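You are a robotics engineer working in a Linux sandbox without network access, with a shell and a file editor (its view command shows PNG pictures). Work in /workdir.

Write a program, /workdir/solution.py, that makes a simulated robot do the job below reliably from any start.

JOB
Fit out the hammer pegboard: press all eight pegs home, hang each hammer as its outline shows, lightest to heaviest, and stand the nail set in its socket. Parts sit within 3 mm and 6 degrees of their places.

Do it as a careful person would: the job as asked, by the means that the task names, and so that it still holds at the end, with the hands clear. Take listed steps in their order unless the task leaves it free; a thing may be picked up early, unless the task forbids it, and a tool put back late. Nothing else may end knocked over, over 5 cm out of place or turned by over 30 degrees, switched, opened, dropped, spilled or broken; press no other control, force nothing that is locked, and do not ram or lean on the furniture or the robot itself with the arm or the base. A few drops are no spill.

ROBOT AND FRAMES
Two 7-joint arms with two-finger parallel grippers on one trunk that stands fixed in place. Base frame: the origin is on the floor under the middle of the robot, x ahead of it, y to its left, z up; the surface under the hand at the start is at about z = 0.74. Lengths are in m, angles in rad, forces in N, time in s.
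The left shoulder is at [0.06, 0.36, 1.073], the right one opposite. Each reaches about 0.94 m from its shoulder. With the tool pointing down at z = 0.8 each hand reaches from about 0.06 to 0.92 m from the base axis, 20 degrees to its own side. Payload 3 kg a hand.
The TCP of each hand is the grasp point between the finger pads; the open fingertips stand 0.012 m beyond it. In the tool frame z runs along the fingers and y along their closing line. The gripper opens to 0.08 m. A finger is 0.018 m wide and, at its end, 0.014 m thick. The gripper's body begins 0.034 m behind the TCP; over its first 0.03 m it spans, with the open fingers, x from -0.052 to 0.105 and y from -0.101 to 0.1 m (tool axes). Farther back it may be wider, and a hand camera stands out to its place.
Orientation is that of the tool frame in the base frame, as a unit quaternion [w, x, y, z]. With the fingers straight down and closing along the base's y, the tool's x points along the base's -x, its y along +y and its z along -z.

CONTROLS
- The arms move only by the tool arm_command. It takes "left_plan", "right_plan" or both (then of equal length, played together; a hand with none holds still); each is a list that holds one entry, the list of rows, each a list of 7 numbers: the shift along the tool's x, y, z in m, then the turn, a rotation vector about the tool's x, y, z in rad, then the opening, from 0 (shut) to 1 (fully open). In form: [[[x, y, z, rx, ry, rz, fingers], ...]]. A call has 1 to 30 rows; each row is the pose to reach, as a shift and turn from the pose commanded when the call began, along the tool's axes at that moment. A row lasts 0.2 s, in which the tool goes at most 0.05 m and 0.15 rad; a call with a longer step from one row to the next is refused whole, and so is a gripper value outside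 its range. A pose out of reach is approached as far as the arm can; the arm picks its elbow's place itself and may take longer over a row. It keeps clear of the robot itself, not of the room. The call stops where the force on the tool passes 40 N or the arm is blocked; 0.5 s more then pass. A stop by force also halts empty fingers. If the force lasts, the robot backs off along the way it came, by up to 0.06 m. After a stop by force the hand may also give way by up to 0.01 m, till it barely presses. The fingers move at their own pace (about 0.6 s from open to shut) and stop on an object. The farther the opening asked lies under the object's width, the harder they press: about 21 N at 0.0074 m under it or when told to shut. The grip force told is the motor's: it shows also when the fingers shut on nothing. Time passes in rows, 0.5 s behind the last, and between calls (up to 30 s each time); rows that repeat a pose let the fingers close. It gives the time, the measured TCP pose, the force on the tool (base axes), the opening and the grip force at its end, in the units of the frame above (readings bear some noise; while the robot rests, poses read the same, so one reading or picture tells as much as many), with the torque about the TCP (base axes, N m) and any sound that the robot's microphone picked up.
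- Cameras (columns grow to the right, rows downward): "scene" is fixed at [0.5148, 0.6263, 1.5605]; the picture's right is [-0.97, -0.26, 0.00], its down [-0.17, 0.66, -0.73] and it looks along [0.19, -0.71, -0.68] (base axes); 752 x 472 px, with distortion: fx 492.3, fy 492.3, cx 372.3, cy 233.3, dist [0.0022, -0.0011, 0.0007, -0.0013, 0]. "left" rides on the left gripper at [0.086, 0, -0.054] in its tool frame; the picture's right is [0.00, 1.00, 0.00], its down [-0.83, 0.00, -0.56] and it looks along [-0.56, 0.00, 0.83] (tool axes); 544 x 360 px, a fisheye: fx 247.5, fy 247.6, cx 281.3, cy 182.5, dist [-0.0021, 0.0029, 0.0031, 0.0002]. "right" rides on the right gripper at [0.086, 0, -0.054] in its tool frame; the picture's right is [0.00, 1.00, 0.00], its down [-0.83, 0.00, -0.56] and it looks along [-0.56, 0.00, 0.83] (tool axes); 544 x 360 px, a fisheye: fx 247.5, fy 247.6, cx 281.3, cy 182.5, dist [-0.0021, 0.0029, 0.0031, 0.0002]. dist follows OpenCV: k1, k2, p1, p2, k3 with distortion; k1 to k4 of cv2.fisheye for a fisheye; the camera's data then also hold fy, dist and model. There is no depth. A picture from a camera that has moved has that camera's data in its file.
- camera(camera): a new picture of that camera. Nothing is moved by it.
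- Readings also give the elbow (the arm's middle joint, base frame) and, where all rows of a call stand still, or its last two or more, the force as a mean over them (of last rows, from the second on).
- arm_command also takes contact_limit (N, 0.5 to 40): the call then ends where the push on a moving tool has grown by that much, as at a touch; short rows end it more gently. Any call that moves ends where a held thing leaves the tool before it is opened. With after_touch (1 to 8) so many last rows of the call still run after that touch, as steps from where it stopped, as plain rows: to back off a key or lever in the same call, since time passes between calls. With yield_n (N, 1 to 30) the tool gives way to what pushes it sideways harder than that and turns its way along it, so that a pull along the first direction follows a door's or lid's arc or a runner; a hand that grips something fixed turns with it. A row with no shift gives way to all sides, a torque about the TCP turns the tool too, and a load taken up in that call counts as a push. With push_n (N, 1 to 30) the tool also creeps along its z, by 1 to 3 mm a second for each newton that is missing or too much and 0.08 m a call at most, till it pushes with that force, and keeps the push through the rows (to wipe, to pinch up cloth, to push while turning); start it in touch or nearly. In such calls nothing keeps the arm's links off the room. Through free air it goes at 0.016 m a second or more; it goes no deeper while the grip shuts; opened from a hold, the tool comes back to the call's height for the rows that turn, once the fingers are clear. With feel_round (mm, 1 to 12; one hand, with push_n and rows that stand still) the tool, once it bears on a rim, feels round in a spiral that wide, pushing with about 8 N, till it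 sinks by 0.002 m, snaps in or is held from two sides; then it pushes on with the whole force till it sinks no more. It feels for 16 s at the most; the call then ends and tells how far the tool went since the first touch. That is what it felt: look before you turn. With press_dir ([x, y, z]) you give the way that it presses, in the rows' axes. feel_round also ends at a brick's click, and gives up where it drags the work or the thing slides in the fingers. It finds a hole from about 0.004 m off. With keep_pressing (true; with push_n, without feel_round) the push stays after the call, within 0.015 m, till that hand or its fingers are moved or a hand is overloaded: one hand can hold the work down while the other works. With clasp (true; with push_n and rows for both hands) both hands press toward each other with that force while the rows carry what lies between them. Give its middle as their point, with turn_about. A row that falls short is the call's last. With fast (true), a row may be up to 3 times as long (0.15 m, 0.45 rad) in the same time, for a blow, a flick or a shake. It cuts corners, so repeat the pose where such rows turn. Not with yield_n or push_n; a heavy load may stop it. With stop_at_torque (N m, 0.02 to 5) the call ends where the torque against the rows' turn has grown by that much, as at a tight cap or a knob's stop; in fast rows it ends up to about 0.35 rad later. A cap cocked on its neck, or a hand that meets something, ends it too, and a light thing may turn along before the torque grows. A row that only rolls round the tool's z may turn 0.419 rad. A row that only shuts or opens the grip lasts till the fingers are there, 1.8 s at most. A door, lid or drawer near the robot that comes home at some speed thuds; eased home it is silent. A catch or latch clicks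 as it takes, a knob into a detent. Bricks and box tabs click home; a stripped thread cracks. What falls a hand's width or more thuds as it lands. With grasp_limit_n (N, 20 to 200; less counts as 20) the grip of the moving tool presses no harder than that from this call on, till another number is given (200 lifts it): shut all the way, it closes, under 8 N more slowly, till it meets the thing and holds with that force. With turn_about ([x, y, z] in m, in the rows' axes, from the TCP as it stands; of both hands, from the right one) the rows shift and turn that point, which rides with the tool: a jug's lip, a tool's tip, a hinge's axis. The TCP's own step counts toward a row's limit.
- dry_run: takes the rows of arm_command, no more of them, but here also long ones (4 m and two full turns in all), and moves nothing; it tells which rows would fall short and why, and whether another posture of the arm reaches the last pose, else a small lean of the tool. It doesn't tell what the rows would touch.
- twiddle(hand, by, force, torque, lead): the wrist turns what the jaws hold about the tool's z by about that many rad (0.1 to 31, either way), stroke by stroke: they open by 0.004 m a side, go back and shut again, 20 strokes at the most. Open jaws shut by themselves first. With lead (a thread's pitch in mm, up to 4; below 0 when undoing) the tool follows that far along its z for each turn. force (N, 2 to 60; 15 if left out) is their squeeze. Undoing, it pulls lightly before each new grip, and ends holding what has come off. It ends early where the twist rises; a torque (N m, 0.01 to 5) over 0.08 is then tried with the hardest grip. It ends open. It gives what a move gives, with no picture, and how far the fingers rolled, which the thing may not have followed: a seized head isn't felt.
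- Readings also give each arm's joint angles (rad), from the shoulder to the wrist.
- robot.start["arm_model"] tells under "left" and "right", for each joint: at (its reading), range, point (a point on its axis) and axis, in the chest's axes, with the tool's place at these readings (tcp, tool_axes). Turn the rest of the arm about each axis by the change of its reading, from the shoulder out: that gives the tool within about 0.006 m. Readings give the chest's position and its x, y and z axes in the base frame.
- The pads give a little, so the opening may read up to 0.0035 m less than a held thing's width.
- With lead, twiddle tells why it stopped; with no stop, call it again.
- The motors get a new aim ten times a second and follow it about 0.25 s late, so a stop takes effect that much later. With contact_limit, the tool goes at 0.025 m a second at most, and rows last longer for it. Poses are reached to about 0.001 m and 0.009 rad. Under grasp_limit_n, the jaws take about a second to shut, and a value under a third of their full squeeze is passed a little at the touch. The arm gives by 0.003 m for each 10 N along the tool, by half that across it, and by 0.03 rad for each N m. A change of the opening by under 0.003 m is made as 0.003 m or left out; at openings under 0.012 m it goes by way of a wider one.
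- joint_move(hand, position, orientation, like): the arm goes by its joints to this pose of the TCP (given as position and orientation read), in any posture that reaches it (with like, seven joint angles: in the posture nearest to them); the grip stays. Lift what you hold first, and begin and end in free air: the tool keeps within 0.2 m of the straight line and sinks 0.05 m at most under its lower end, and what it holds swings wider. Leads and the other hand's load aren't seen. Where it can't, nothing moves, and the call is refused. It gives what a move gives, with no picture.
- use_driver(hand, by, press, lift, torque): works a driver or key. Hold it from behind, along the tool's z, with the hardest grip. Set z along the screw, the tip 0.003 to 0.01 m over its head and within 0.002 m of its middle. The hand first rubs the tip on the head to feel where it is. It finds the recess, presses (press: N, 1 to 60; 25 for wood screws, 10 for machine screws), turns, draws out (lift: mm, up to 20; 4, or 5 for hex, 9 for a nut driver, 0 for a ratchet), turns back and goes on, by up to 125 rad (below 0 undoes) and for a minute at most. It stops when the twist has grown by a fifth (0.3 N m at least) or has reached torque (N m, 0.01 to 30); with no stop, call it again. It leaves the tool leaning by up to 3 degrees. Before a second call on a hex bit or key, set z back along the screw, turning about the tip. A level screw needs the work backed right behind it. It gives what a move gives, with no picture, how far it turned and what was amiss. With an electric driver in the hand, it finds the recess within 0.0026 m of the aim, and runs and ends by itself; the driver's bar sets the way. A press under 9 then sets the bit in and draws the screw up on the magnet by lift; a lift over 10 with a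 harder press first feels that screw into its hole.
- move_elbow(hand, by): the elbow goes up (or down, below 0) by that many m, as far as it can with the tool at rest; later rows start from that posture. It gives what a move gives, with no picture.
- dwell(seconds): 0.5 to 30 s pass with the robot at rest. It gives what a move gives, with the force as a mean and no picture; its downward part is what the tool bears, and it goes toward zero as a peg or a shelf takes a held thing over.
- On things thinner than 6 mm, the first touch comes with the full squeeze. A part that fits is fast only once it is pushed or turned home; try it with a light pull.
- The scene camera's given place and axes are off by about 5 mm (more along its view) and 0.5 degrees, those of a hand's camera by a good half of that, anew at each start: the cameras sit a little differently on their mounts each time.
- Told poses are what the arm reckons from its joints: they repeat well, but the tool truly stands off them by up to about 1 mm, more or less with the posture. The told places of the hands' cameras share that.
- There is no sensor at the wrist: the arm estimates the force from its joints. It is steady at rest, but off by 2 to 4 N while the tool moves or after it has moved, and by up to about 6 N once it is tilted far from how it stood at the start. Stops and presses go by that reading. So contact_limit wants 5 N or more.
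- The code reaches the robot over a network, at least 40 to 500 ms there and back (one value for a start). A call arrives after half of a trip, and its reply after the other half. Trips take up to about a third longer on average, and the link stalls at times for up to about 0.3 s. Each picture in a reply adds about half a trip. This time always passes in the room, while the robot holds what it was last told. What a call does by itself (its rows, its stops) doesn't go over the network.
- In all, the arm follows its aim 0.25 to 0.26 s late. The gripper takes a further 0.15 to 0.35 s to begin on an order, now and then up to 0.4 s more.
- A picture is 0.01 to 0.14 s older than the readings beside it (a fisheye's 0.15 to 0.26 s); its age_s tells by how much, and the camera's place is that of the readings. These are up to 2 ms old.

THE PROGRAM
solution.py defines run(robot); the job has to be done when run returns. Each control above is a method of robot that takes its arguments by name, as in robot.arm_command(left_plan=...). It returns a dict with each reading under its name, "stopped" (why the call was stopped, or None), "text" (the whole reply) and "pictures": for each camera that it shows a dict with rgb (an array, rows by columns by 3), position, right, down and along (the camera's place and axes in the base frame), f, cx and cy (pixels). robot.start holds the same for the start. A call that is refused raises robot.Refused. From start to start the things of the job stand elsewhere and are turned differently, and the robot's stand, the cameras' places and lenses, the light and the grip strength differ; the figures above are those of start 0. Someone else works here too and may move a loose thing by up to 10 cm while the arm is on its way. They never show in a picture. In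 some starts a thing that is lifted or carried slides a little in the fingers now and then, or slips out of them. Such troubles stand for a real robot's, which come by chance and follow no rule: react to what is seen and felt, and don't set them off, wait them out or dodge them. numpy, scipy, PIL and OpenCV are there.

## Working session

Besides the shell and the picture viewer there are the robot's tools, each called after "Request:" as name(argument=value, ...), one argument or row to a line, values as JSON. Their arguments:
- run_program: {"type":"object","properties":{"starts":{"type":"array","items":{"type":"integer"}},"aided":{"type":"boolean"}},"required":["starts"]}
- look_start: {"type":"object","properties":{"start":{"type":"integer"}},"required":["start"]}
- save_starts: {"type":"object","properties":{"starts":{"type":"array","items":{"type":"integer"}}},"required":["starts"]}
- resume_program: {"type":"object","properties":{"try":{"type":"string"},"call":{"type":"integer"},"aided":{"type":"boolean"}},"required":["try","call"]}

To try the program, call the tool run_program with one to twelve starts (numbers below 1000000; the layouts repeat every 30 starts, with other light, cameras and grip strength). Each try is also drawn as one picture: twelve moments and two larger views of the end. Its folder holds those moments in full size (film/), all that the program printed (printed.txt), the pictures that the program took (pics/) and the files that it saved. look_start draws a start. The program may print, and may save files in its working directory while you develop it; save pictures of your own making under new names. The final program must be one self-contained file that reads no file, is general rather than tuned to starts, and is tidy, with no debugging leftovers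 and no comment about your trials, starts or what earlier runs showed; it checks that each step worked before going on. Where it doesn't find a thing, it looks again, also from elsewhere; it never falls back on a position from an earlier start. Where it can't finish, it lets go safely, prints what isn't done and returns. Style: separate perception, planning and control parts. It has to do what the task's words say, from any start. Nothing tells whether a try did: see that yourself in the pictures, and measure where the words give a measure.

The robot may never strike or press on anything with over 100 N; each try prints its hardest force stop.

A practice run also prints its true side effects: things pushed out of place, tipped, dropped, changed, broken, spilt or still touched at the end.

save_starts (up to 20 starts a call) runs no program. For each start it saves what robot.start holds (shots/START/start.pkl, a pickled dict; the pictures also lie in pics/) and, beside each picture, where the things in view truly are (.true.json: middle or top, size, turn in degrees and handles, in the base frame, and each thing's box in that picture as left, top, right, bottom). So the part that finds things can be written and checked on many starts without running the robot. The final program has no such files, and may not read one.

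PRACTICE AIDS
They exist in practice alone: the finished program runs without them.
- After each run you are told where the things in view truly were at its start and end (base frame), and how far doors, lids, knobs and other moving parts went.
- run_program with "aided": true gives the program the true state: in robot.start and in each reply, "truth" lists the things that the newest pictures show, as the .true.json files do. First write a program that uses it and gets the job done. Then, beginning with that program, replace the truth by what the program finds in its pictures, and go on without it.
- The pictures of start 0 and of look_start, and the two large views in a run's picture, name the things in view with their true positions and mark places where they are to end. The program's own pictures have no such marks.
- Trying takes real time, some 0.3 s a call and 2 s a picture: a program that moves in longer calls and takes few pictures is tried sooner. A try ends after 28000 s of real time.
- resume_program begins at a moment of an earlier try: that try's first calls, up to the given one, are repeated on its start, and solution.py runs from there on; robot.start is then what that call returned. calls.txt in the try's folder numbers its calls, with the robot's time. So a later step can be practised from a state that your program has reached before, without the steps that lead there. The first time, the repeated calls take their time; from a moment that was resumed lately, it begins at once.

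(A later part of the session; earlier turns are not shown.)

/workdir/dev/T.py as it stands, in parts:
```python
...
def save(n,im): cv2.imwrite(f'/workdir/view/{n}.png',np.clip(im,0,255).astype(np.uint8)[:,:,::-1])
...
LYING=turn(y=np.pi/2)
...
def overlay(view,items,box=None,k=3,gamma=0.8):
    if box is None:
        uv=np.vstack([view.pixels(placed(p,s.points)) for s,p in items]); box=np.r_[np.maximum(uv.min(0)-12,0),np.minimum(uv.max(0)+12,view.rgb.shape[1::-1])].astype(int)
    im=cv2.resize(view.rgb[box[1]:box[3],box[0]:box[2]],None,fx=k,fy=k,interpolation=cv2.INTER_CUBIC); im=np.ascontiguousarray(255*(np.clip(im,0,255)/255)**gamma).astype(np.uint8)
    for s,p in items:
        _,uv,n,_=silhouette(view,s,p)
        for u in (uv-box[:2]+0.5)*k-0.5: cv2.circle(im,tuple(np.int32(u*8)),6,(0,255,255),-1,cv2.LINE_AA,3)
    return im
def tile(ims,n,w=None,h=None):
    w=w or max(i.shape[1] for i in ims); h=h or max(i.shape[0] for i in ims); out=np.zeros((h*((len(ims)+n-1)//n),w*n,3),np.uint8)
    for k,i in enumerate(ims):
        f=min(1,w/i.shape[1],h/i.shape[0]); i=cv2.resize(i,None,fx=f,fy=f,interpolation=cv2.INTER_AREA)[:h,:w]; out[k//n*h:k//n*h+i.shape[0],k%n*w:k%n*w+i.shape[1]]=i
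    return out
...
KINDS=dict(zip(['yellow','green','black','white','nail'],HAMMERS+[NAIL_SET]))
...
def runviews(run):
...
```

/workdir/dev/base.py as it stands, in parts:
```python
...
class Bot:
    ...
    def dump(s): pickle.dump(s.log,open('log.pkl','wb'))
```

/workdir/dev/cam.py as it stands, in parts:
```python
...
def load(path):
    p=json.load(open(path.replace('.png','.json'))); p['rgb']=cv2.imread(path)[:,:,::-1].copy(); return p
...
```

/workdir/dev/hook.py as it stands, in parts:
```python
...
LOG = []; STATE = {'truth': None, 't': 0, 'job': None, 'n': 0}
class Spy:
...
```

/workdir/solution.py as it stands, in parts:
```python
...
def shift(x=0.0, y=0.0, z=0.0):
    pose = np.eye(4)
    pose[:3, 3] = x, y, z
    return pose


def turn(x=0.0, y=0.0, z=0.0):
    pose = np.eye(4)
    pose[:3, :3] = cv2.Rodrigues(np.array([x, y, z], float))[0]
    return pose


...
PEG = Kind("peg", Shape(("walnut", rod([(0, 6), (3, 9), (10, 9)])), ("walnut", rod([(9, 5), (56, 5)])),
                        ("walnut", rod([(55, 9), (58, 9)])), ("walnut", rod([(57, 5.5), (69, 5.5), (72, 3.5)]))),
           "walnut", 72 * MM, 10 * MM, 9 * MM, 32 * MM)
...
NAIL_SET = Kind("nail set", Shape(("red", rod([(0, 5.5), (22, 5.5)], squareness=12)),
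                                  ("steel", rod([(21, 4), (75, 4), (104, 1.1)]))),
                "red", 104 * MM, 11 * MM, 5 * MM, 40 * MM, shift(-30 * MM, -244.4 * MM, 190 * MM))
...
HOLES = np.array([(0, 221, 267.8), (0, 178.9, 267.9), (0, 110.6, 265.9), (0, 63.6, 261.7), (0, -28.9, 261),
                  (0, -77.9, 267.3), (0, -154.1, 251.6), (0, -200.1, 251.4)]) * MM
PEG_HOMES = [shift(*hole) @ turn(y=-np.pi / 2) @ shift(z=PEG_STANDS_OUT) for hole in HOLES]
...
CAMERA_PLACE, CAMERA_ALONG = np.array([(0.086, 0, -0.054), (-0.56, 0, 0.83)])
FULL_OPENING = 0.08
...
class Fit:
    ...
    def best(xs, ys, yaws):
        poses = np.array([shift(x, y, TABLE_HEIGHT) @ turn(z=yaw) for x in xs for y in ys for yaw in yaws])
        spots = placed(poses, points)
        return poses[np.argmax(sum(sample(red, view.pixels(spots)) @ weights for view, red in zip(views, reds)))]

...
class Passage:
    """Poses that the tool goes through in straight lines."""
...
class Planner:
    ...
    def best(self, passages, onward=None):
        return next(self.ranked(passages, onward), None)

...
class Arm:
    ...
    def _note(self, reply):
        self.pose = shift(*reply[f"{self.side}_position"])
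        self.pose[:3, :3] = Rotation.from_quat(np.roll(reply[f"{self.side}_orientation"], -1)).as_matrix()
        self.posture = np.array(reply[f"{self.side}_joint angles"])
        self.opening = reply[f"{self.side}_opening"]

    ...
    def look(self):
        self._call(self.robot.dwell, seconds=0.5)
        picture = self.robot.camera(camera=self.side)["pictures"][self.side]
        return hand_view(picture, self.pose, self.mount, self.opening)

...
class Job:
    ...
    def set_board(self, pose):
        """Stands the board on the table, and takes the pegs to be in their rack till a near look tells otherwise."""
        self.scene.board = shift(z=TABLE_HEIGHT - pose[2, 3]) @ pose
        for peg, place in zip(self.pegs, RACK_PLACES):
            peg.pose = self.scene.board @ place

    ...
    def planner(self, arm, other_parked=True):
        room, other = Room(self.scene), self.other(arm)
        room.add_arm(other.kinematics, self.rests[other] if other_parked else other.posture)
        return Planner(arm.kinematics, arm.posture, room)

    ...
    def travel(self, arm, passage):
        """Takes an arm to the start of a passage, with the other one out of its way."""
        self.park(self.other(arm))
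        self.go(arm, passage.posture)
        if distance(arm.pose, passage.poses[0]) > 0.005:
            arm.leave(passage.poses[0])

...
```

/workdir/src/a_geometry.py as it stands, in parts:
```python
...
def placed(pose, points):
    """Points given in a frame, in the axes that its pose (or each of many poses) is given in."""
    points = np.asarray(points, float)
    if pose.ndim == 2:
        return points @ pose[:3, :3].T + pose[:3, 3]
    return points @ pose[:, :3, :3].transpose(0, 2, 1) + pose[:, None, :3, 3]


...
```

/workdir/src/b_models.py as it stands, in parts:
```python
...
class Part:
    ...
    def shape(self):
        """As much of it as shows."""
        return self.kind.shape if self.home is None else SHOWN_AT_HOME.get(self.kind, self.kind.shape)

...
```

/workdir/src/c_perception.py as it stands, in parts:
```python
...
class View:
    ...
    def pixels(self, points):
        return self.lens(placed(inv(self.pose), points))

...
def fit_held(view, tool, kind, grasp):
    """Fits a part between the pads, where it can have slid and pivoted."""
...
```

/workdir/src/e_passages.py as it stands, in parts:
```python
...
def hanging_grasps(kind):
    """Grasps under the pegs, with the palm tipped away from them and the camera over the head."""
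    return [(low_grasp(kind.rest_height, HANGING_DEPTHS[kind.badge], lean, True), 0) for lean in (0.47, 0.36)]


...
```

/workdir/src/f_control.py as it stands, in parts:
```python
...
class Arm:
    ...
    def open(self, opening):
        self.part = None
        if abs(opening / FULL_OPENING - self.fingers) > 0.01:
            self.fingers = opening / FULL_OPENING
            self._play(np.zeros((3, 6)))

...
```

```bash
cd /workdir; cat > /tmp/a.py <<'E'
exec(open('/workdir/dev/T.py').read())
S,L,V=runviews('014_start1')
ims=[]
for n,key in ((338,'green'),(514,'black'),(251,'yellow'),(568,'white')):
    v=V[n]; k=KINDS[key]; g=hanging_grasps(k)[0][0]
    f=fit_held(v,v.tool,k,g); print(f.support)
    uv=v.pixels(placed(f.pose,np.vstack(k.shape.sections[0][1]))); box=np.r_[uv.min(0)-8,uv.max(0)+[8,25]].astype(int)
    ims.append(overlay(v,[(k.shape,f.pose)],box,k=3))
save('held',tile(ims,2))
E
python3 /tmp/a.py
```

```text
0.6435288786888123
0.6378014087677002
0.7972421050071716
0.8684108853340149
```

View /workdir/view/held.png

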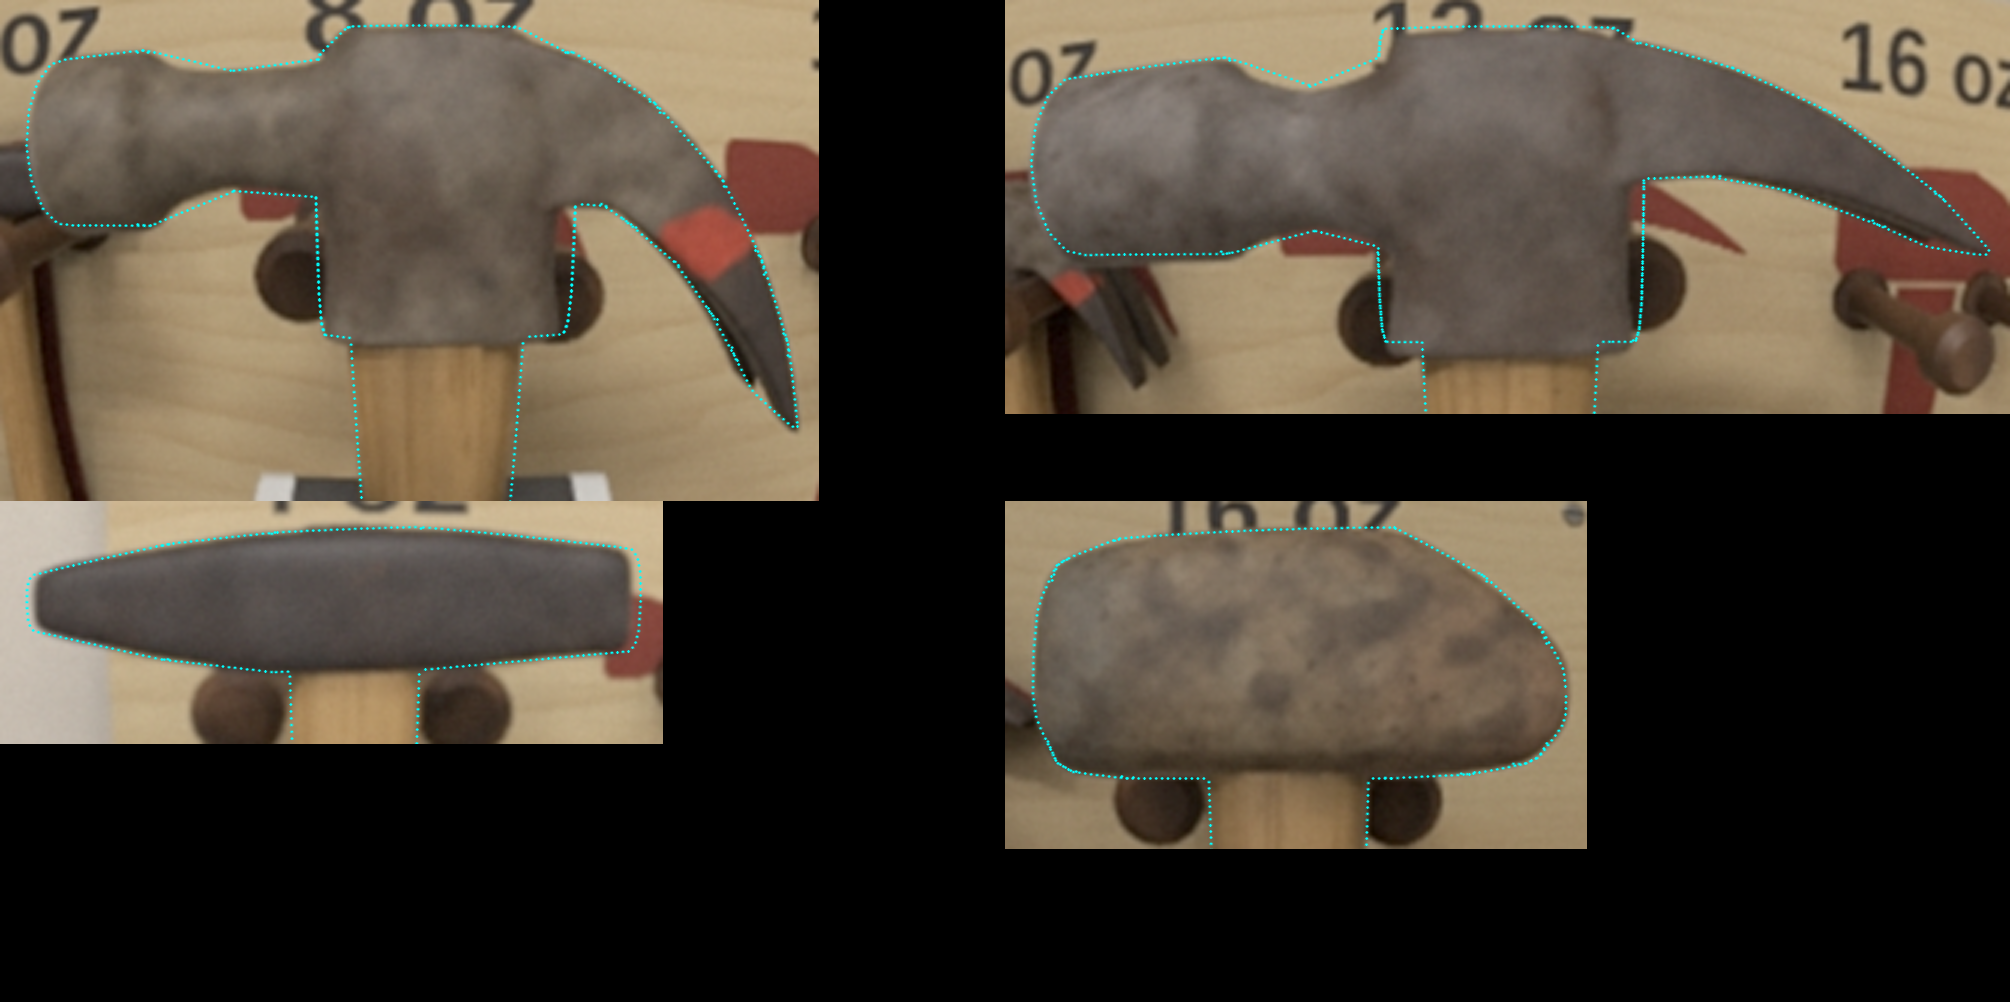

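```bash
cd /workdir; cp -r src dev/src_014; tail -5 runs/014_start1/calls.txt; cat > dev/resume.py <<'E'

# ---------------- resume support ----------------
import glob
def true_part_pose(kind, t, board):
    P = kind.shape.points; c = (P.min(0) + P.max(0)) / 2
    if t['tilt'] < 45: return shift(*t['centre']) @ turn(z=np.radians(t['yaw'] + 90) * (kind is not PEG)) @ shift(*-c)
    return shift(*t['centre']) @ turn(z=np.radians(t['yaw'] + 90)) @ LYING @ turn(y=np.radians(t['tilt'] - 90)) @ shift(*-c)
def resumed_job(robot, run_name, call):
    S, L = pickle.load(open(glob.glob(f'/workdir/runs/{run_name}/log.pkl')[0], 'rb'))
    spy = Spy(robot); now = robot.start; spy.start = S
    job = Job(spy)
    pegs = np.array([t['centre'] for t in S['truth'] if 'peg' in t['name'] and 'board' not in t['name']])
    board = shift(pegs[:, 0].min() + 0.248, (pegs[:, 1].min() + pegs[:, 1].max()) / 2, 0.74); job.set_board(board)
    for arm in job.arms:
        arm._note(now); arm.aim = arm.pose; arm.fingers = min(arm.opening / FULL_OPENING, 1)
    known = {}
    for rep in [S] + [r for _, _, r in L[:call]]:
        for t in rep.get('truth') or []:
            known[t['name']] = t
            if 'peg' in t['name'] and t['tilt'] > 80 and t['centre'][0] > board[0, 3] - 0.03:
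                known[int(np.argmin(abs(HOLES[:, 1] + board[1, 3] - t['centre'][1])))] = t
    for k, peg in enumerate(job.pegs):
        if k in known: peg.home, peg.done, peg.pose = PEG_HOMES[k], True, board @ PEG_HOMES[k]
    for part in job.tools:
        t = next(t for n, t in known.items() if isinstance(n, str) and {'red': 'nail set'}.get(part.kind.badge, part.kind.badge) in n)
        part.pose = true_part_pose(part.kind, t, board)
        if t['tilt'] < 45: part.home, part.done = part.kind.home, True
    STATE['n'] = 0
    return job, spy
def finish(robot, S):
    pickle.dump((S, LOG), open('log.pkl', 'wb')); print('calls', STATE['n'], 't', STATE['t'], 'cpu', time.process_time())
def camera_passage(target, yaw, pitch, span, over, opening=FULL_OPENING):
    along = turn(z=yaw) @ turn(y=pitch)      # x axis: the view
    tilt = np.arctan2(0.56, 0.83)
    tool = along @ turn(y=np.pi / 2) @ turn(z=np.pi * over) @ turn(y=tilt)
    tool[:3, 3] = target - span * along[:3, 0] - tool[:3, :3] @ CAMERA_PLACE
    return Passage([tool], opening)
E
cat > dev/x_cal.py <<'E'
def run(robot):
    job, spy = resumed_job(robot, '014_start1', 618)
    B = job.scene.board
    try:
        for arm, parts in ((job.arms[0], job.hammers[:3]), (job.arms[1], job.tools[1:])):
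            arm.open(0.08)
            for part in parts:
                head = placed(B @ part.kind.home, (0, 0, -0.015))
                shots = [(head, yaw, pitch, 0.13) for pitch in (-0.3, 0.3, 0.8, 1.15) for yaw in (-0.8, 0, 0.8)] + [(head - [0, 0, 0.12], yaw, 0.3, 0.18) for yaw in (-0.7, 0, 0.7)]
                if part.kind is NAIL_SET: shots = [(head, yaw, pitch, 0.13) for pitch in (0.2, 0.8) for yaw in (-0.5, 0, 0.6)]
                for target, yaw, pitch, span in shots:
                    ps = [camera_passage(target, yaw, pitch, span + extra, over) for over in (1, 0) for extra in (0, 0.03, 0.06)]
                    for k, p in enumerate(ps): p.cost = 0.5 * (k % 3)
                    pl = job.planner(arm); pl.LEAST_GAP = 0.015
                    p = pl.best(ps)
                    if p is None: print('skip', part.kind.badge, yaw, pitch); continue
                    try: job.travel(arm, p); arm.look(); print('shot', part.kind.badge, yaw, pitch)
                    except Setback as e: print(e)
    except Exception: traceback.print_exc(file=__import__('sys').stdout)
    finish(robot, spy.start)
E
cat > dev/mkx.sh <<'E'
#!/bin/sh
cd /workdir; cat src/[a-z]_*.py dev/hook.py dev/resume.py dev/$1 > solution.py; python3 -m py_compile solution.py
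E
chmod +x dev/mkx.sh; dev/mkx.sh x_cal.py
cat > /tmp/a.py <<'E'
exec(open('/workdir/dev/T.py').read()); exec(open('/workdir/dev/resume.py').read())
for over in (0,1):
    p=camera_passage(np.array([0.85,0,1.0]),0.3,0.3,0.13,over); T=p.poses[0]; print(T, T[:3,:3]@CAMERA_ALONG)
E
python3 /tmp/a.py
```

```text
614 1238.9 s joint_move
615 1240.1 s dwell
616 1240.4 s camera
617 1243.6 s joint_move
618 1245.4 s joint_move
[[-0.7445 -0.2955  0.5987  0.8277]
 [-0.2303  0.9553  0.1852 -0.0069]
 [-0.6267  0.     -0.7793  1.0502]
 [ 0.      0.      0.      1.    ]] [ 0.9138  0.2827 -0.2959]
[[-0.2764  0.2955  0.9145  0.8045]
 [-0.0855 -0.9553  0.2829 -0.0141]
 [ 0.9572  0.      0.2893  0.9717]
 [ 0.      0.      0.      1.    ]] [ 0.9138  0.2827 -0.2959]
```

Request:
resume_program(
  try="014_start1",
  call=618,
  aided=true,
)

```text
start 1: the program ran to its end; ended at 2049 s after 511 calls; force stops 0; side effects: none; picture: runs/015_start1/film.png
truly, at the start (base frame, m): yellow tack hammer middle [0.663, -0.177, 0.748], turned -100.0 degrees; green curved claw hammer middle [0.706, -0.318, 0.751], turned -96.0 degrees; black straight claw hammer middle [0.675, 0.218, 0.752], turned -79.0 degrees; white cross peen hammer middle [0.705, 0.043, 0.753], turned -102.0 degrees; nail set middle [0.684, -0.434, 0.756], turned -90.0 degrees; hammer peg middle [0.622, -0.041, 0.782], turned -90.0 degrees; hammer peg middle [0.622, -0.089, 0.782], turned -90.0 degrees; hammer peg middle [0.664, -0.041, 0.782], turned -90.0 degrees; hammer peg middle [0.664, -0.089, 0.782], turned -90.0 degrees; hammer peg middle [0.706, -0.041, 0.782], turned -90.0 degrees; hammer peg middle [0.706, -0.089, 0.782], turned -90.0 degrees; hammer peg middle [0.748, -0.041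, 0.782], turned -90.0 degrees; hammer peg middle [0.748, -0.089, 0.782], turned -90.0 degrees
truly, at the end (base frame, m): yellow tack hammer middle [0.857, 0.139, 0.917], turned -90.0 degrees; green curved claw hammer middle [0.854, 0.023, 0.903], turned -91.0 degrees; black straight claw hammer middle [0.855, -0.121, 0.901], turned -89.0 degrees; white cross peen hammer middle [0.852, -0.244, 0.909], turned -89.0 degrees; nail set middle [0.839, -0.308, 0.877], turned -90.0 degrees; hammer peg middle [0.848, 0.114, 1.008], turned -51.0 degrees; hammer peg middle [0.848, 0.156, 1.008], turned -90.0 degrees; hammer peg middle [0.847, 0.044, 1.004], turned 91.0 degrees; hammer peg middle [0.848, -0.001, 1.0], turned 85.0 degrees; hammer peg middle [0.848, -0.094, 1.0], turned 85.0 degrees; hammer peg middle [0.848, -0.143, 1.007], turned 90.0 degrees; hammer peg middle [0.848, -0.265, 0.991], turned -88.0 degrees; hammer peg middle [0.848, -0.219, 0.991], turned -90.0 degrees; mallet leaflet middle [0.846, -0.78, 0.89], turned -90.0 degrees
7  953.4] F[-1.9, 2.3, 0.1] o80.0  dq 0.02  
  #469 t=1984 joint r [ 739.4 -219.1  971.3] F[-1.3, -0.2, -0.3] o80.0  dq 0.03  
  #470 t=1985 joint r [ 778.  -242.6  960.6] F[-1.1, -0.1, 0.4] o80.0  dq 0.00  
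shot white 0 0.3
  #473 t=1989 joint r [ 777.6 -265.7  968.8] F[-0.7, -0.4, -1.0] o80.0  dq 0.05  
  #474 t=1991 joint r [ 777.5 -288.1  977.8] F[0.1, -0.3, -0.1] o80.0  dq 0.03  
  #475 t=1993 arm_c r [ 795.2 -288.4  959.6] F[0.2, -1.0, 0.3] o80.0   
shot white 0.7 0.3
  #478 t=1996 arm_c r [ 777.4 -287.9  976.9] F[0.8, -0.5, -0.5] o80.0   
  #479 t=1998 joint r [ 732.4 -281.  1016.8] F[-0.2, -0.7, -1.5] o80.0  dq 0.03  
  #480 t=2000 joint r [ 721.9 -273.8 1022.3] F[-0.5, -0.6, -0.9] o80.0  dq 0.01  
  #481 t=2002 joint r [ 746.6 -267.5  992.1] F[-2.1, 0.4, -0.1] o80.0  dq 0.02  
  #482 t=2004 arm_c r [ 764.1 -267.6  974.6] F[-1.0, 0.4, 0.7] o80.0   
shot red -0.5 0.2
  #485 t=2007 arm_c r [ 746.5 -266.1  992.7] F[0.2, -0.1, -0.6] o80.0   
  #486 t=2009 joint r [ 756.5 -290.2  990. ] F[-0.2, 0.6, -0.2] o80.0  dq 0.02  
  #487 t=2011 joint r [ 764.7 -309.   986.1] F[-0.8, -0.9, 0.3] o80.0  dq 0.02  
  #488 t=2012 arm_c r [ 782.2 -309.1  969. ] F[-1.9, -0.2, 2.1] o80.0   
shot red 0 0.2
  #491 t=2016 arm_c r [ 764.7 -309.2  986.4] F[-0.7, -1.0, 0.3] o80.0   
  #492 t=2018 joint r [ 776.2 -314.2  984.5] F[-1.0, 0.0, 0.2] o80.0  dq 0.02  
  #493 t=2019 joint r [ 787.2 -319.8  982.3] F[0.2, -0.3, -1.1] o80.0  dq 0.04  
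  #494 t=2021 joint r [ 799.2 -324.9  979.5] F[-0.6, -1.0, -0.5] o80.0  dq 0.01  
  #495 t=2022 arm_c r [ 816.8 -325.2  962.4] F[0.1, -0.6, 1.5] o80.0   
shot red 0.6 0.2
  #498 t=2026 arm_c r [ 798.6 -325.6  980.2] F[1.9, -2.5, -0.1] o80.0   
  #499 t=2028 joint r [ 712.6 -309.6 1014.5] F[0.6, -0.4, -1.0] o80.0  dq 0.01  
  #500 t=2030 joint r [ 695.  -289.5 1001.6] F[-2.2, -0.5, -0.5] o80.0  dq 0.03  
  #501 t=2032 joint r [ 773.2 -273.5  934.4] F[-2.9, 1.3, 1.3] o80.0  dq 0.02  
shot red -0.5 0.8
skip red 0 0.8
  #504 t=2036 joint r [ 676.3 -285.3  946.9] F[-1.0, 1.8, 0.1] o80.0  dq 0.06  
  #505 t=2038 joint r [ 607.  -296.5  953.9] F[-0.3, 0.7, -0.2] o80.0  dq 0.04  
  #506 t=2041 joint r [ 584.1 -307.1  954.2] F[0.8, 0.2, -1.1] o80.0  dq 0.02  
  #507 t=2043 joint r [ 629.5 -321.1  942.8] F[1.3, -0.5, -1.4] o80.0  dq 0.00  
  #508 t=2045 joint r [ 715.3 -331.9  926.9] F[0.2, -1.7, 0.9] o80.0  dq 0.01  
  #509 t=2047 joint r [ 794.3 -340.1  913. ] F[-0.8, -2.1, 0.5] o80.0  dq 0.02  
shot red 0.6 0.8
calls 511 t 2048.2 cpu 27.699384807
```

```bash
cd /workdir; grep -c ^shot runs/015_start1/printed.txt; cat > /tmp/a.py <<'E'
exec(open('/workdir/dev/T.py').read())
S,L,V=runviews('015_start1')
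ks=list(V); print(len(ks))
save('cal',tile([np.uint8(255*(V[k].rgb/255)**0.7) for k in ks[12:42]],6,330,218))
E
python3 /tmp/a.py
```

```text
73
73
```

View /workdir/view/cal.png

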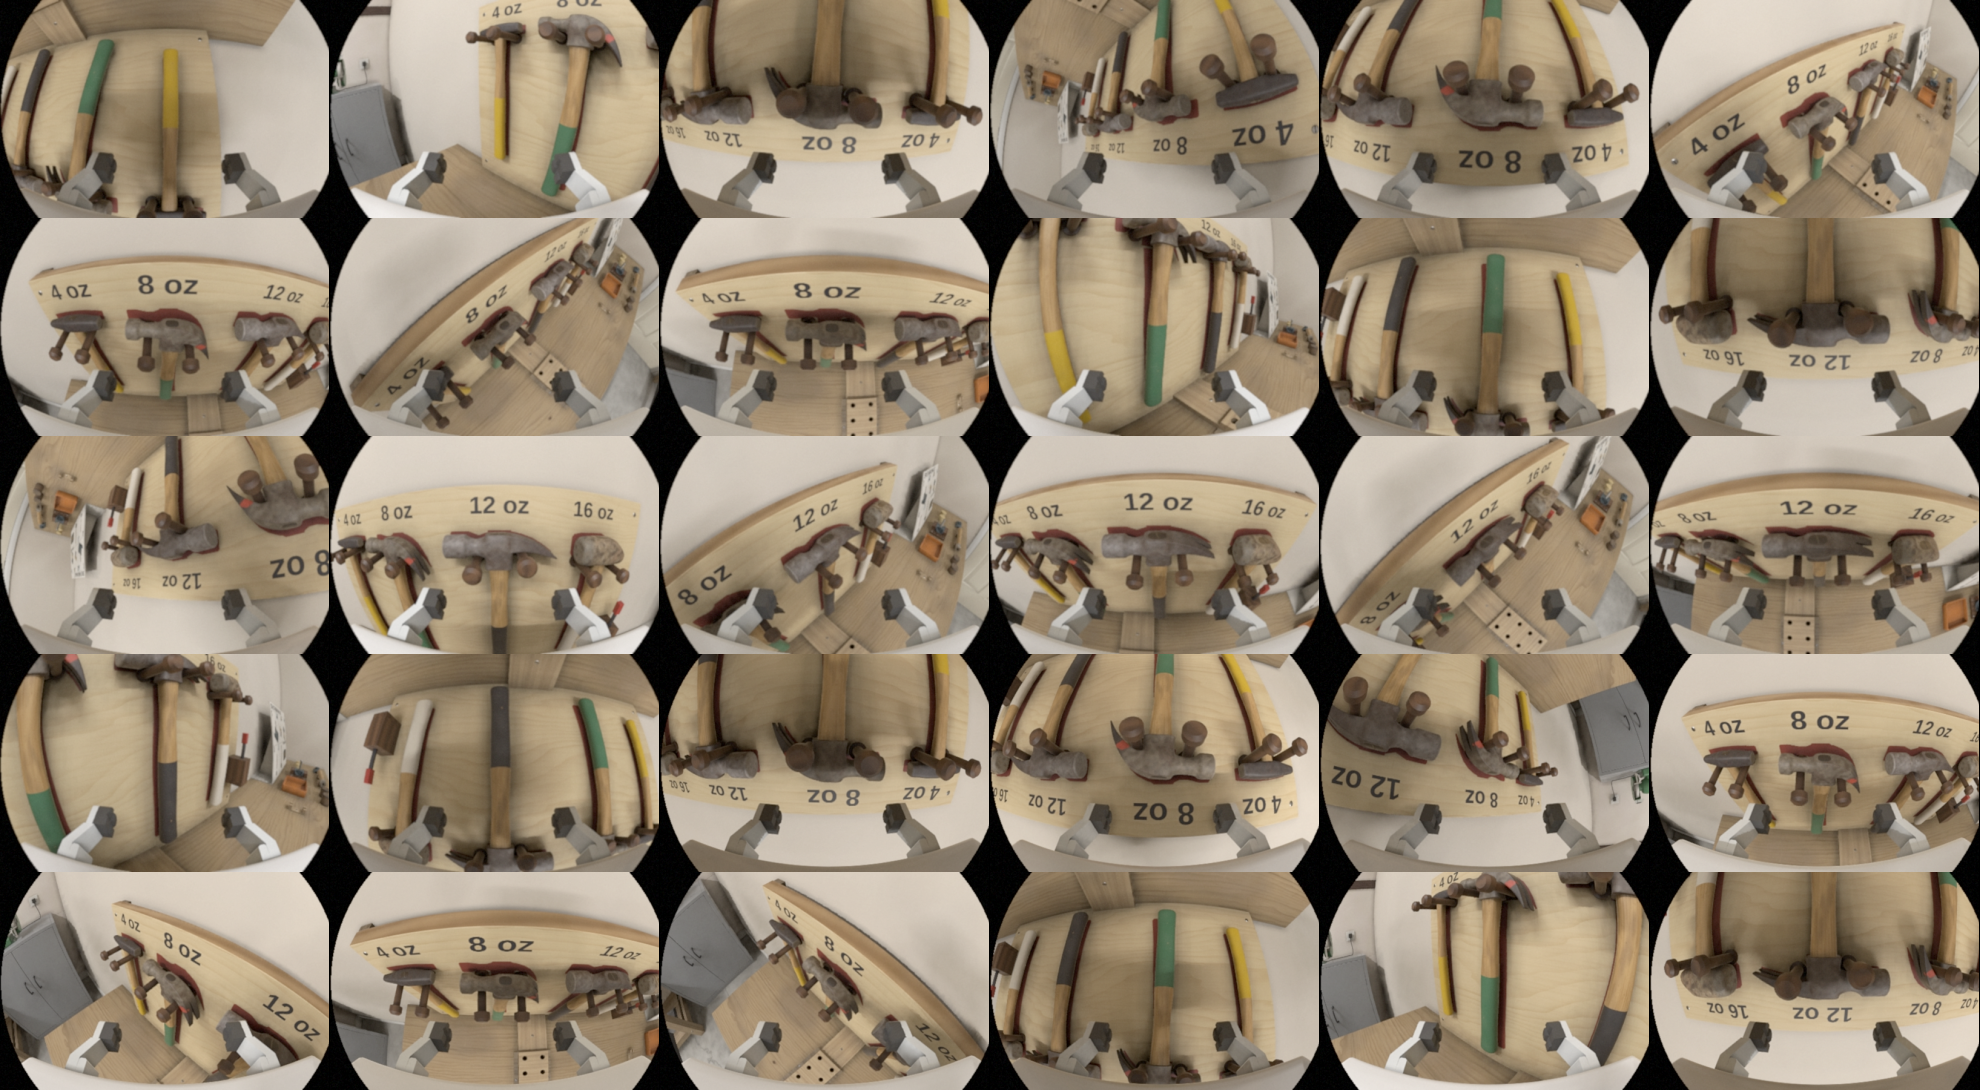

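```bash
cd /workdir; cat > /tmp/a.py <<'E'
exec(open('/workdir/dev/T.py').read())
S,L,V=runviews('015_start1')
ks=list(V)
ims=[]
for i,b in ((20,(150,100,400,270)),(16,(150,100,400,270)),(14,(150,100,400,270)),(29,(150,100,400,270)),(23,(150,100,400,270)),(25,(150,100,400,270))):
    v=V[ks[i]]; ims.append(overlay(v,[],np.array(b),k=2.6,gamma=0.6))
save('cal',tile(ims,3))
E
python3 /tmp/a.py
```

```text
(no output)
```

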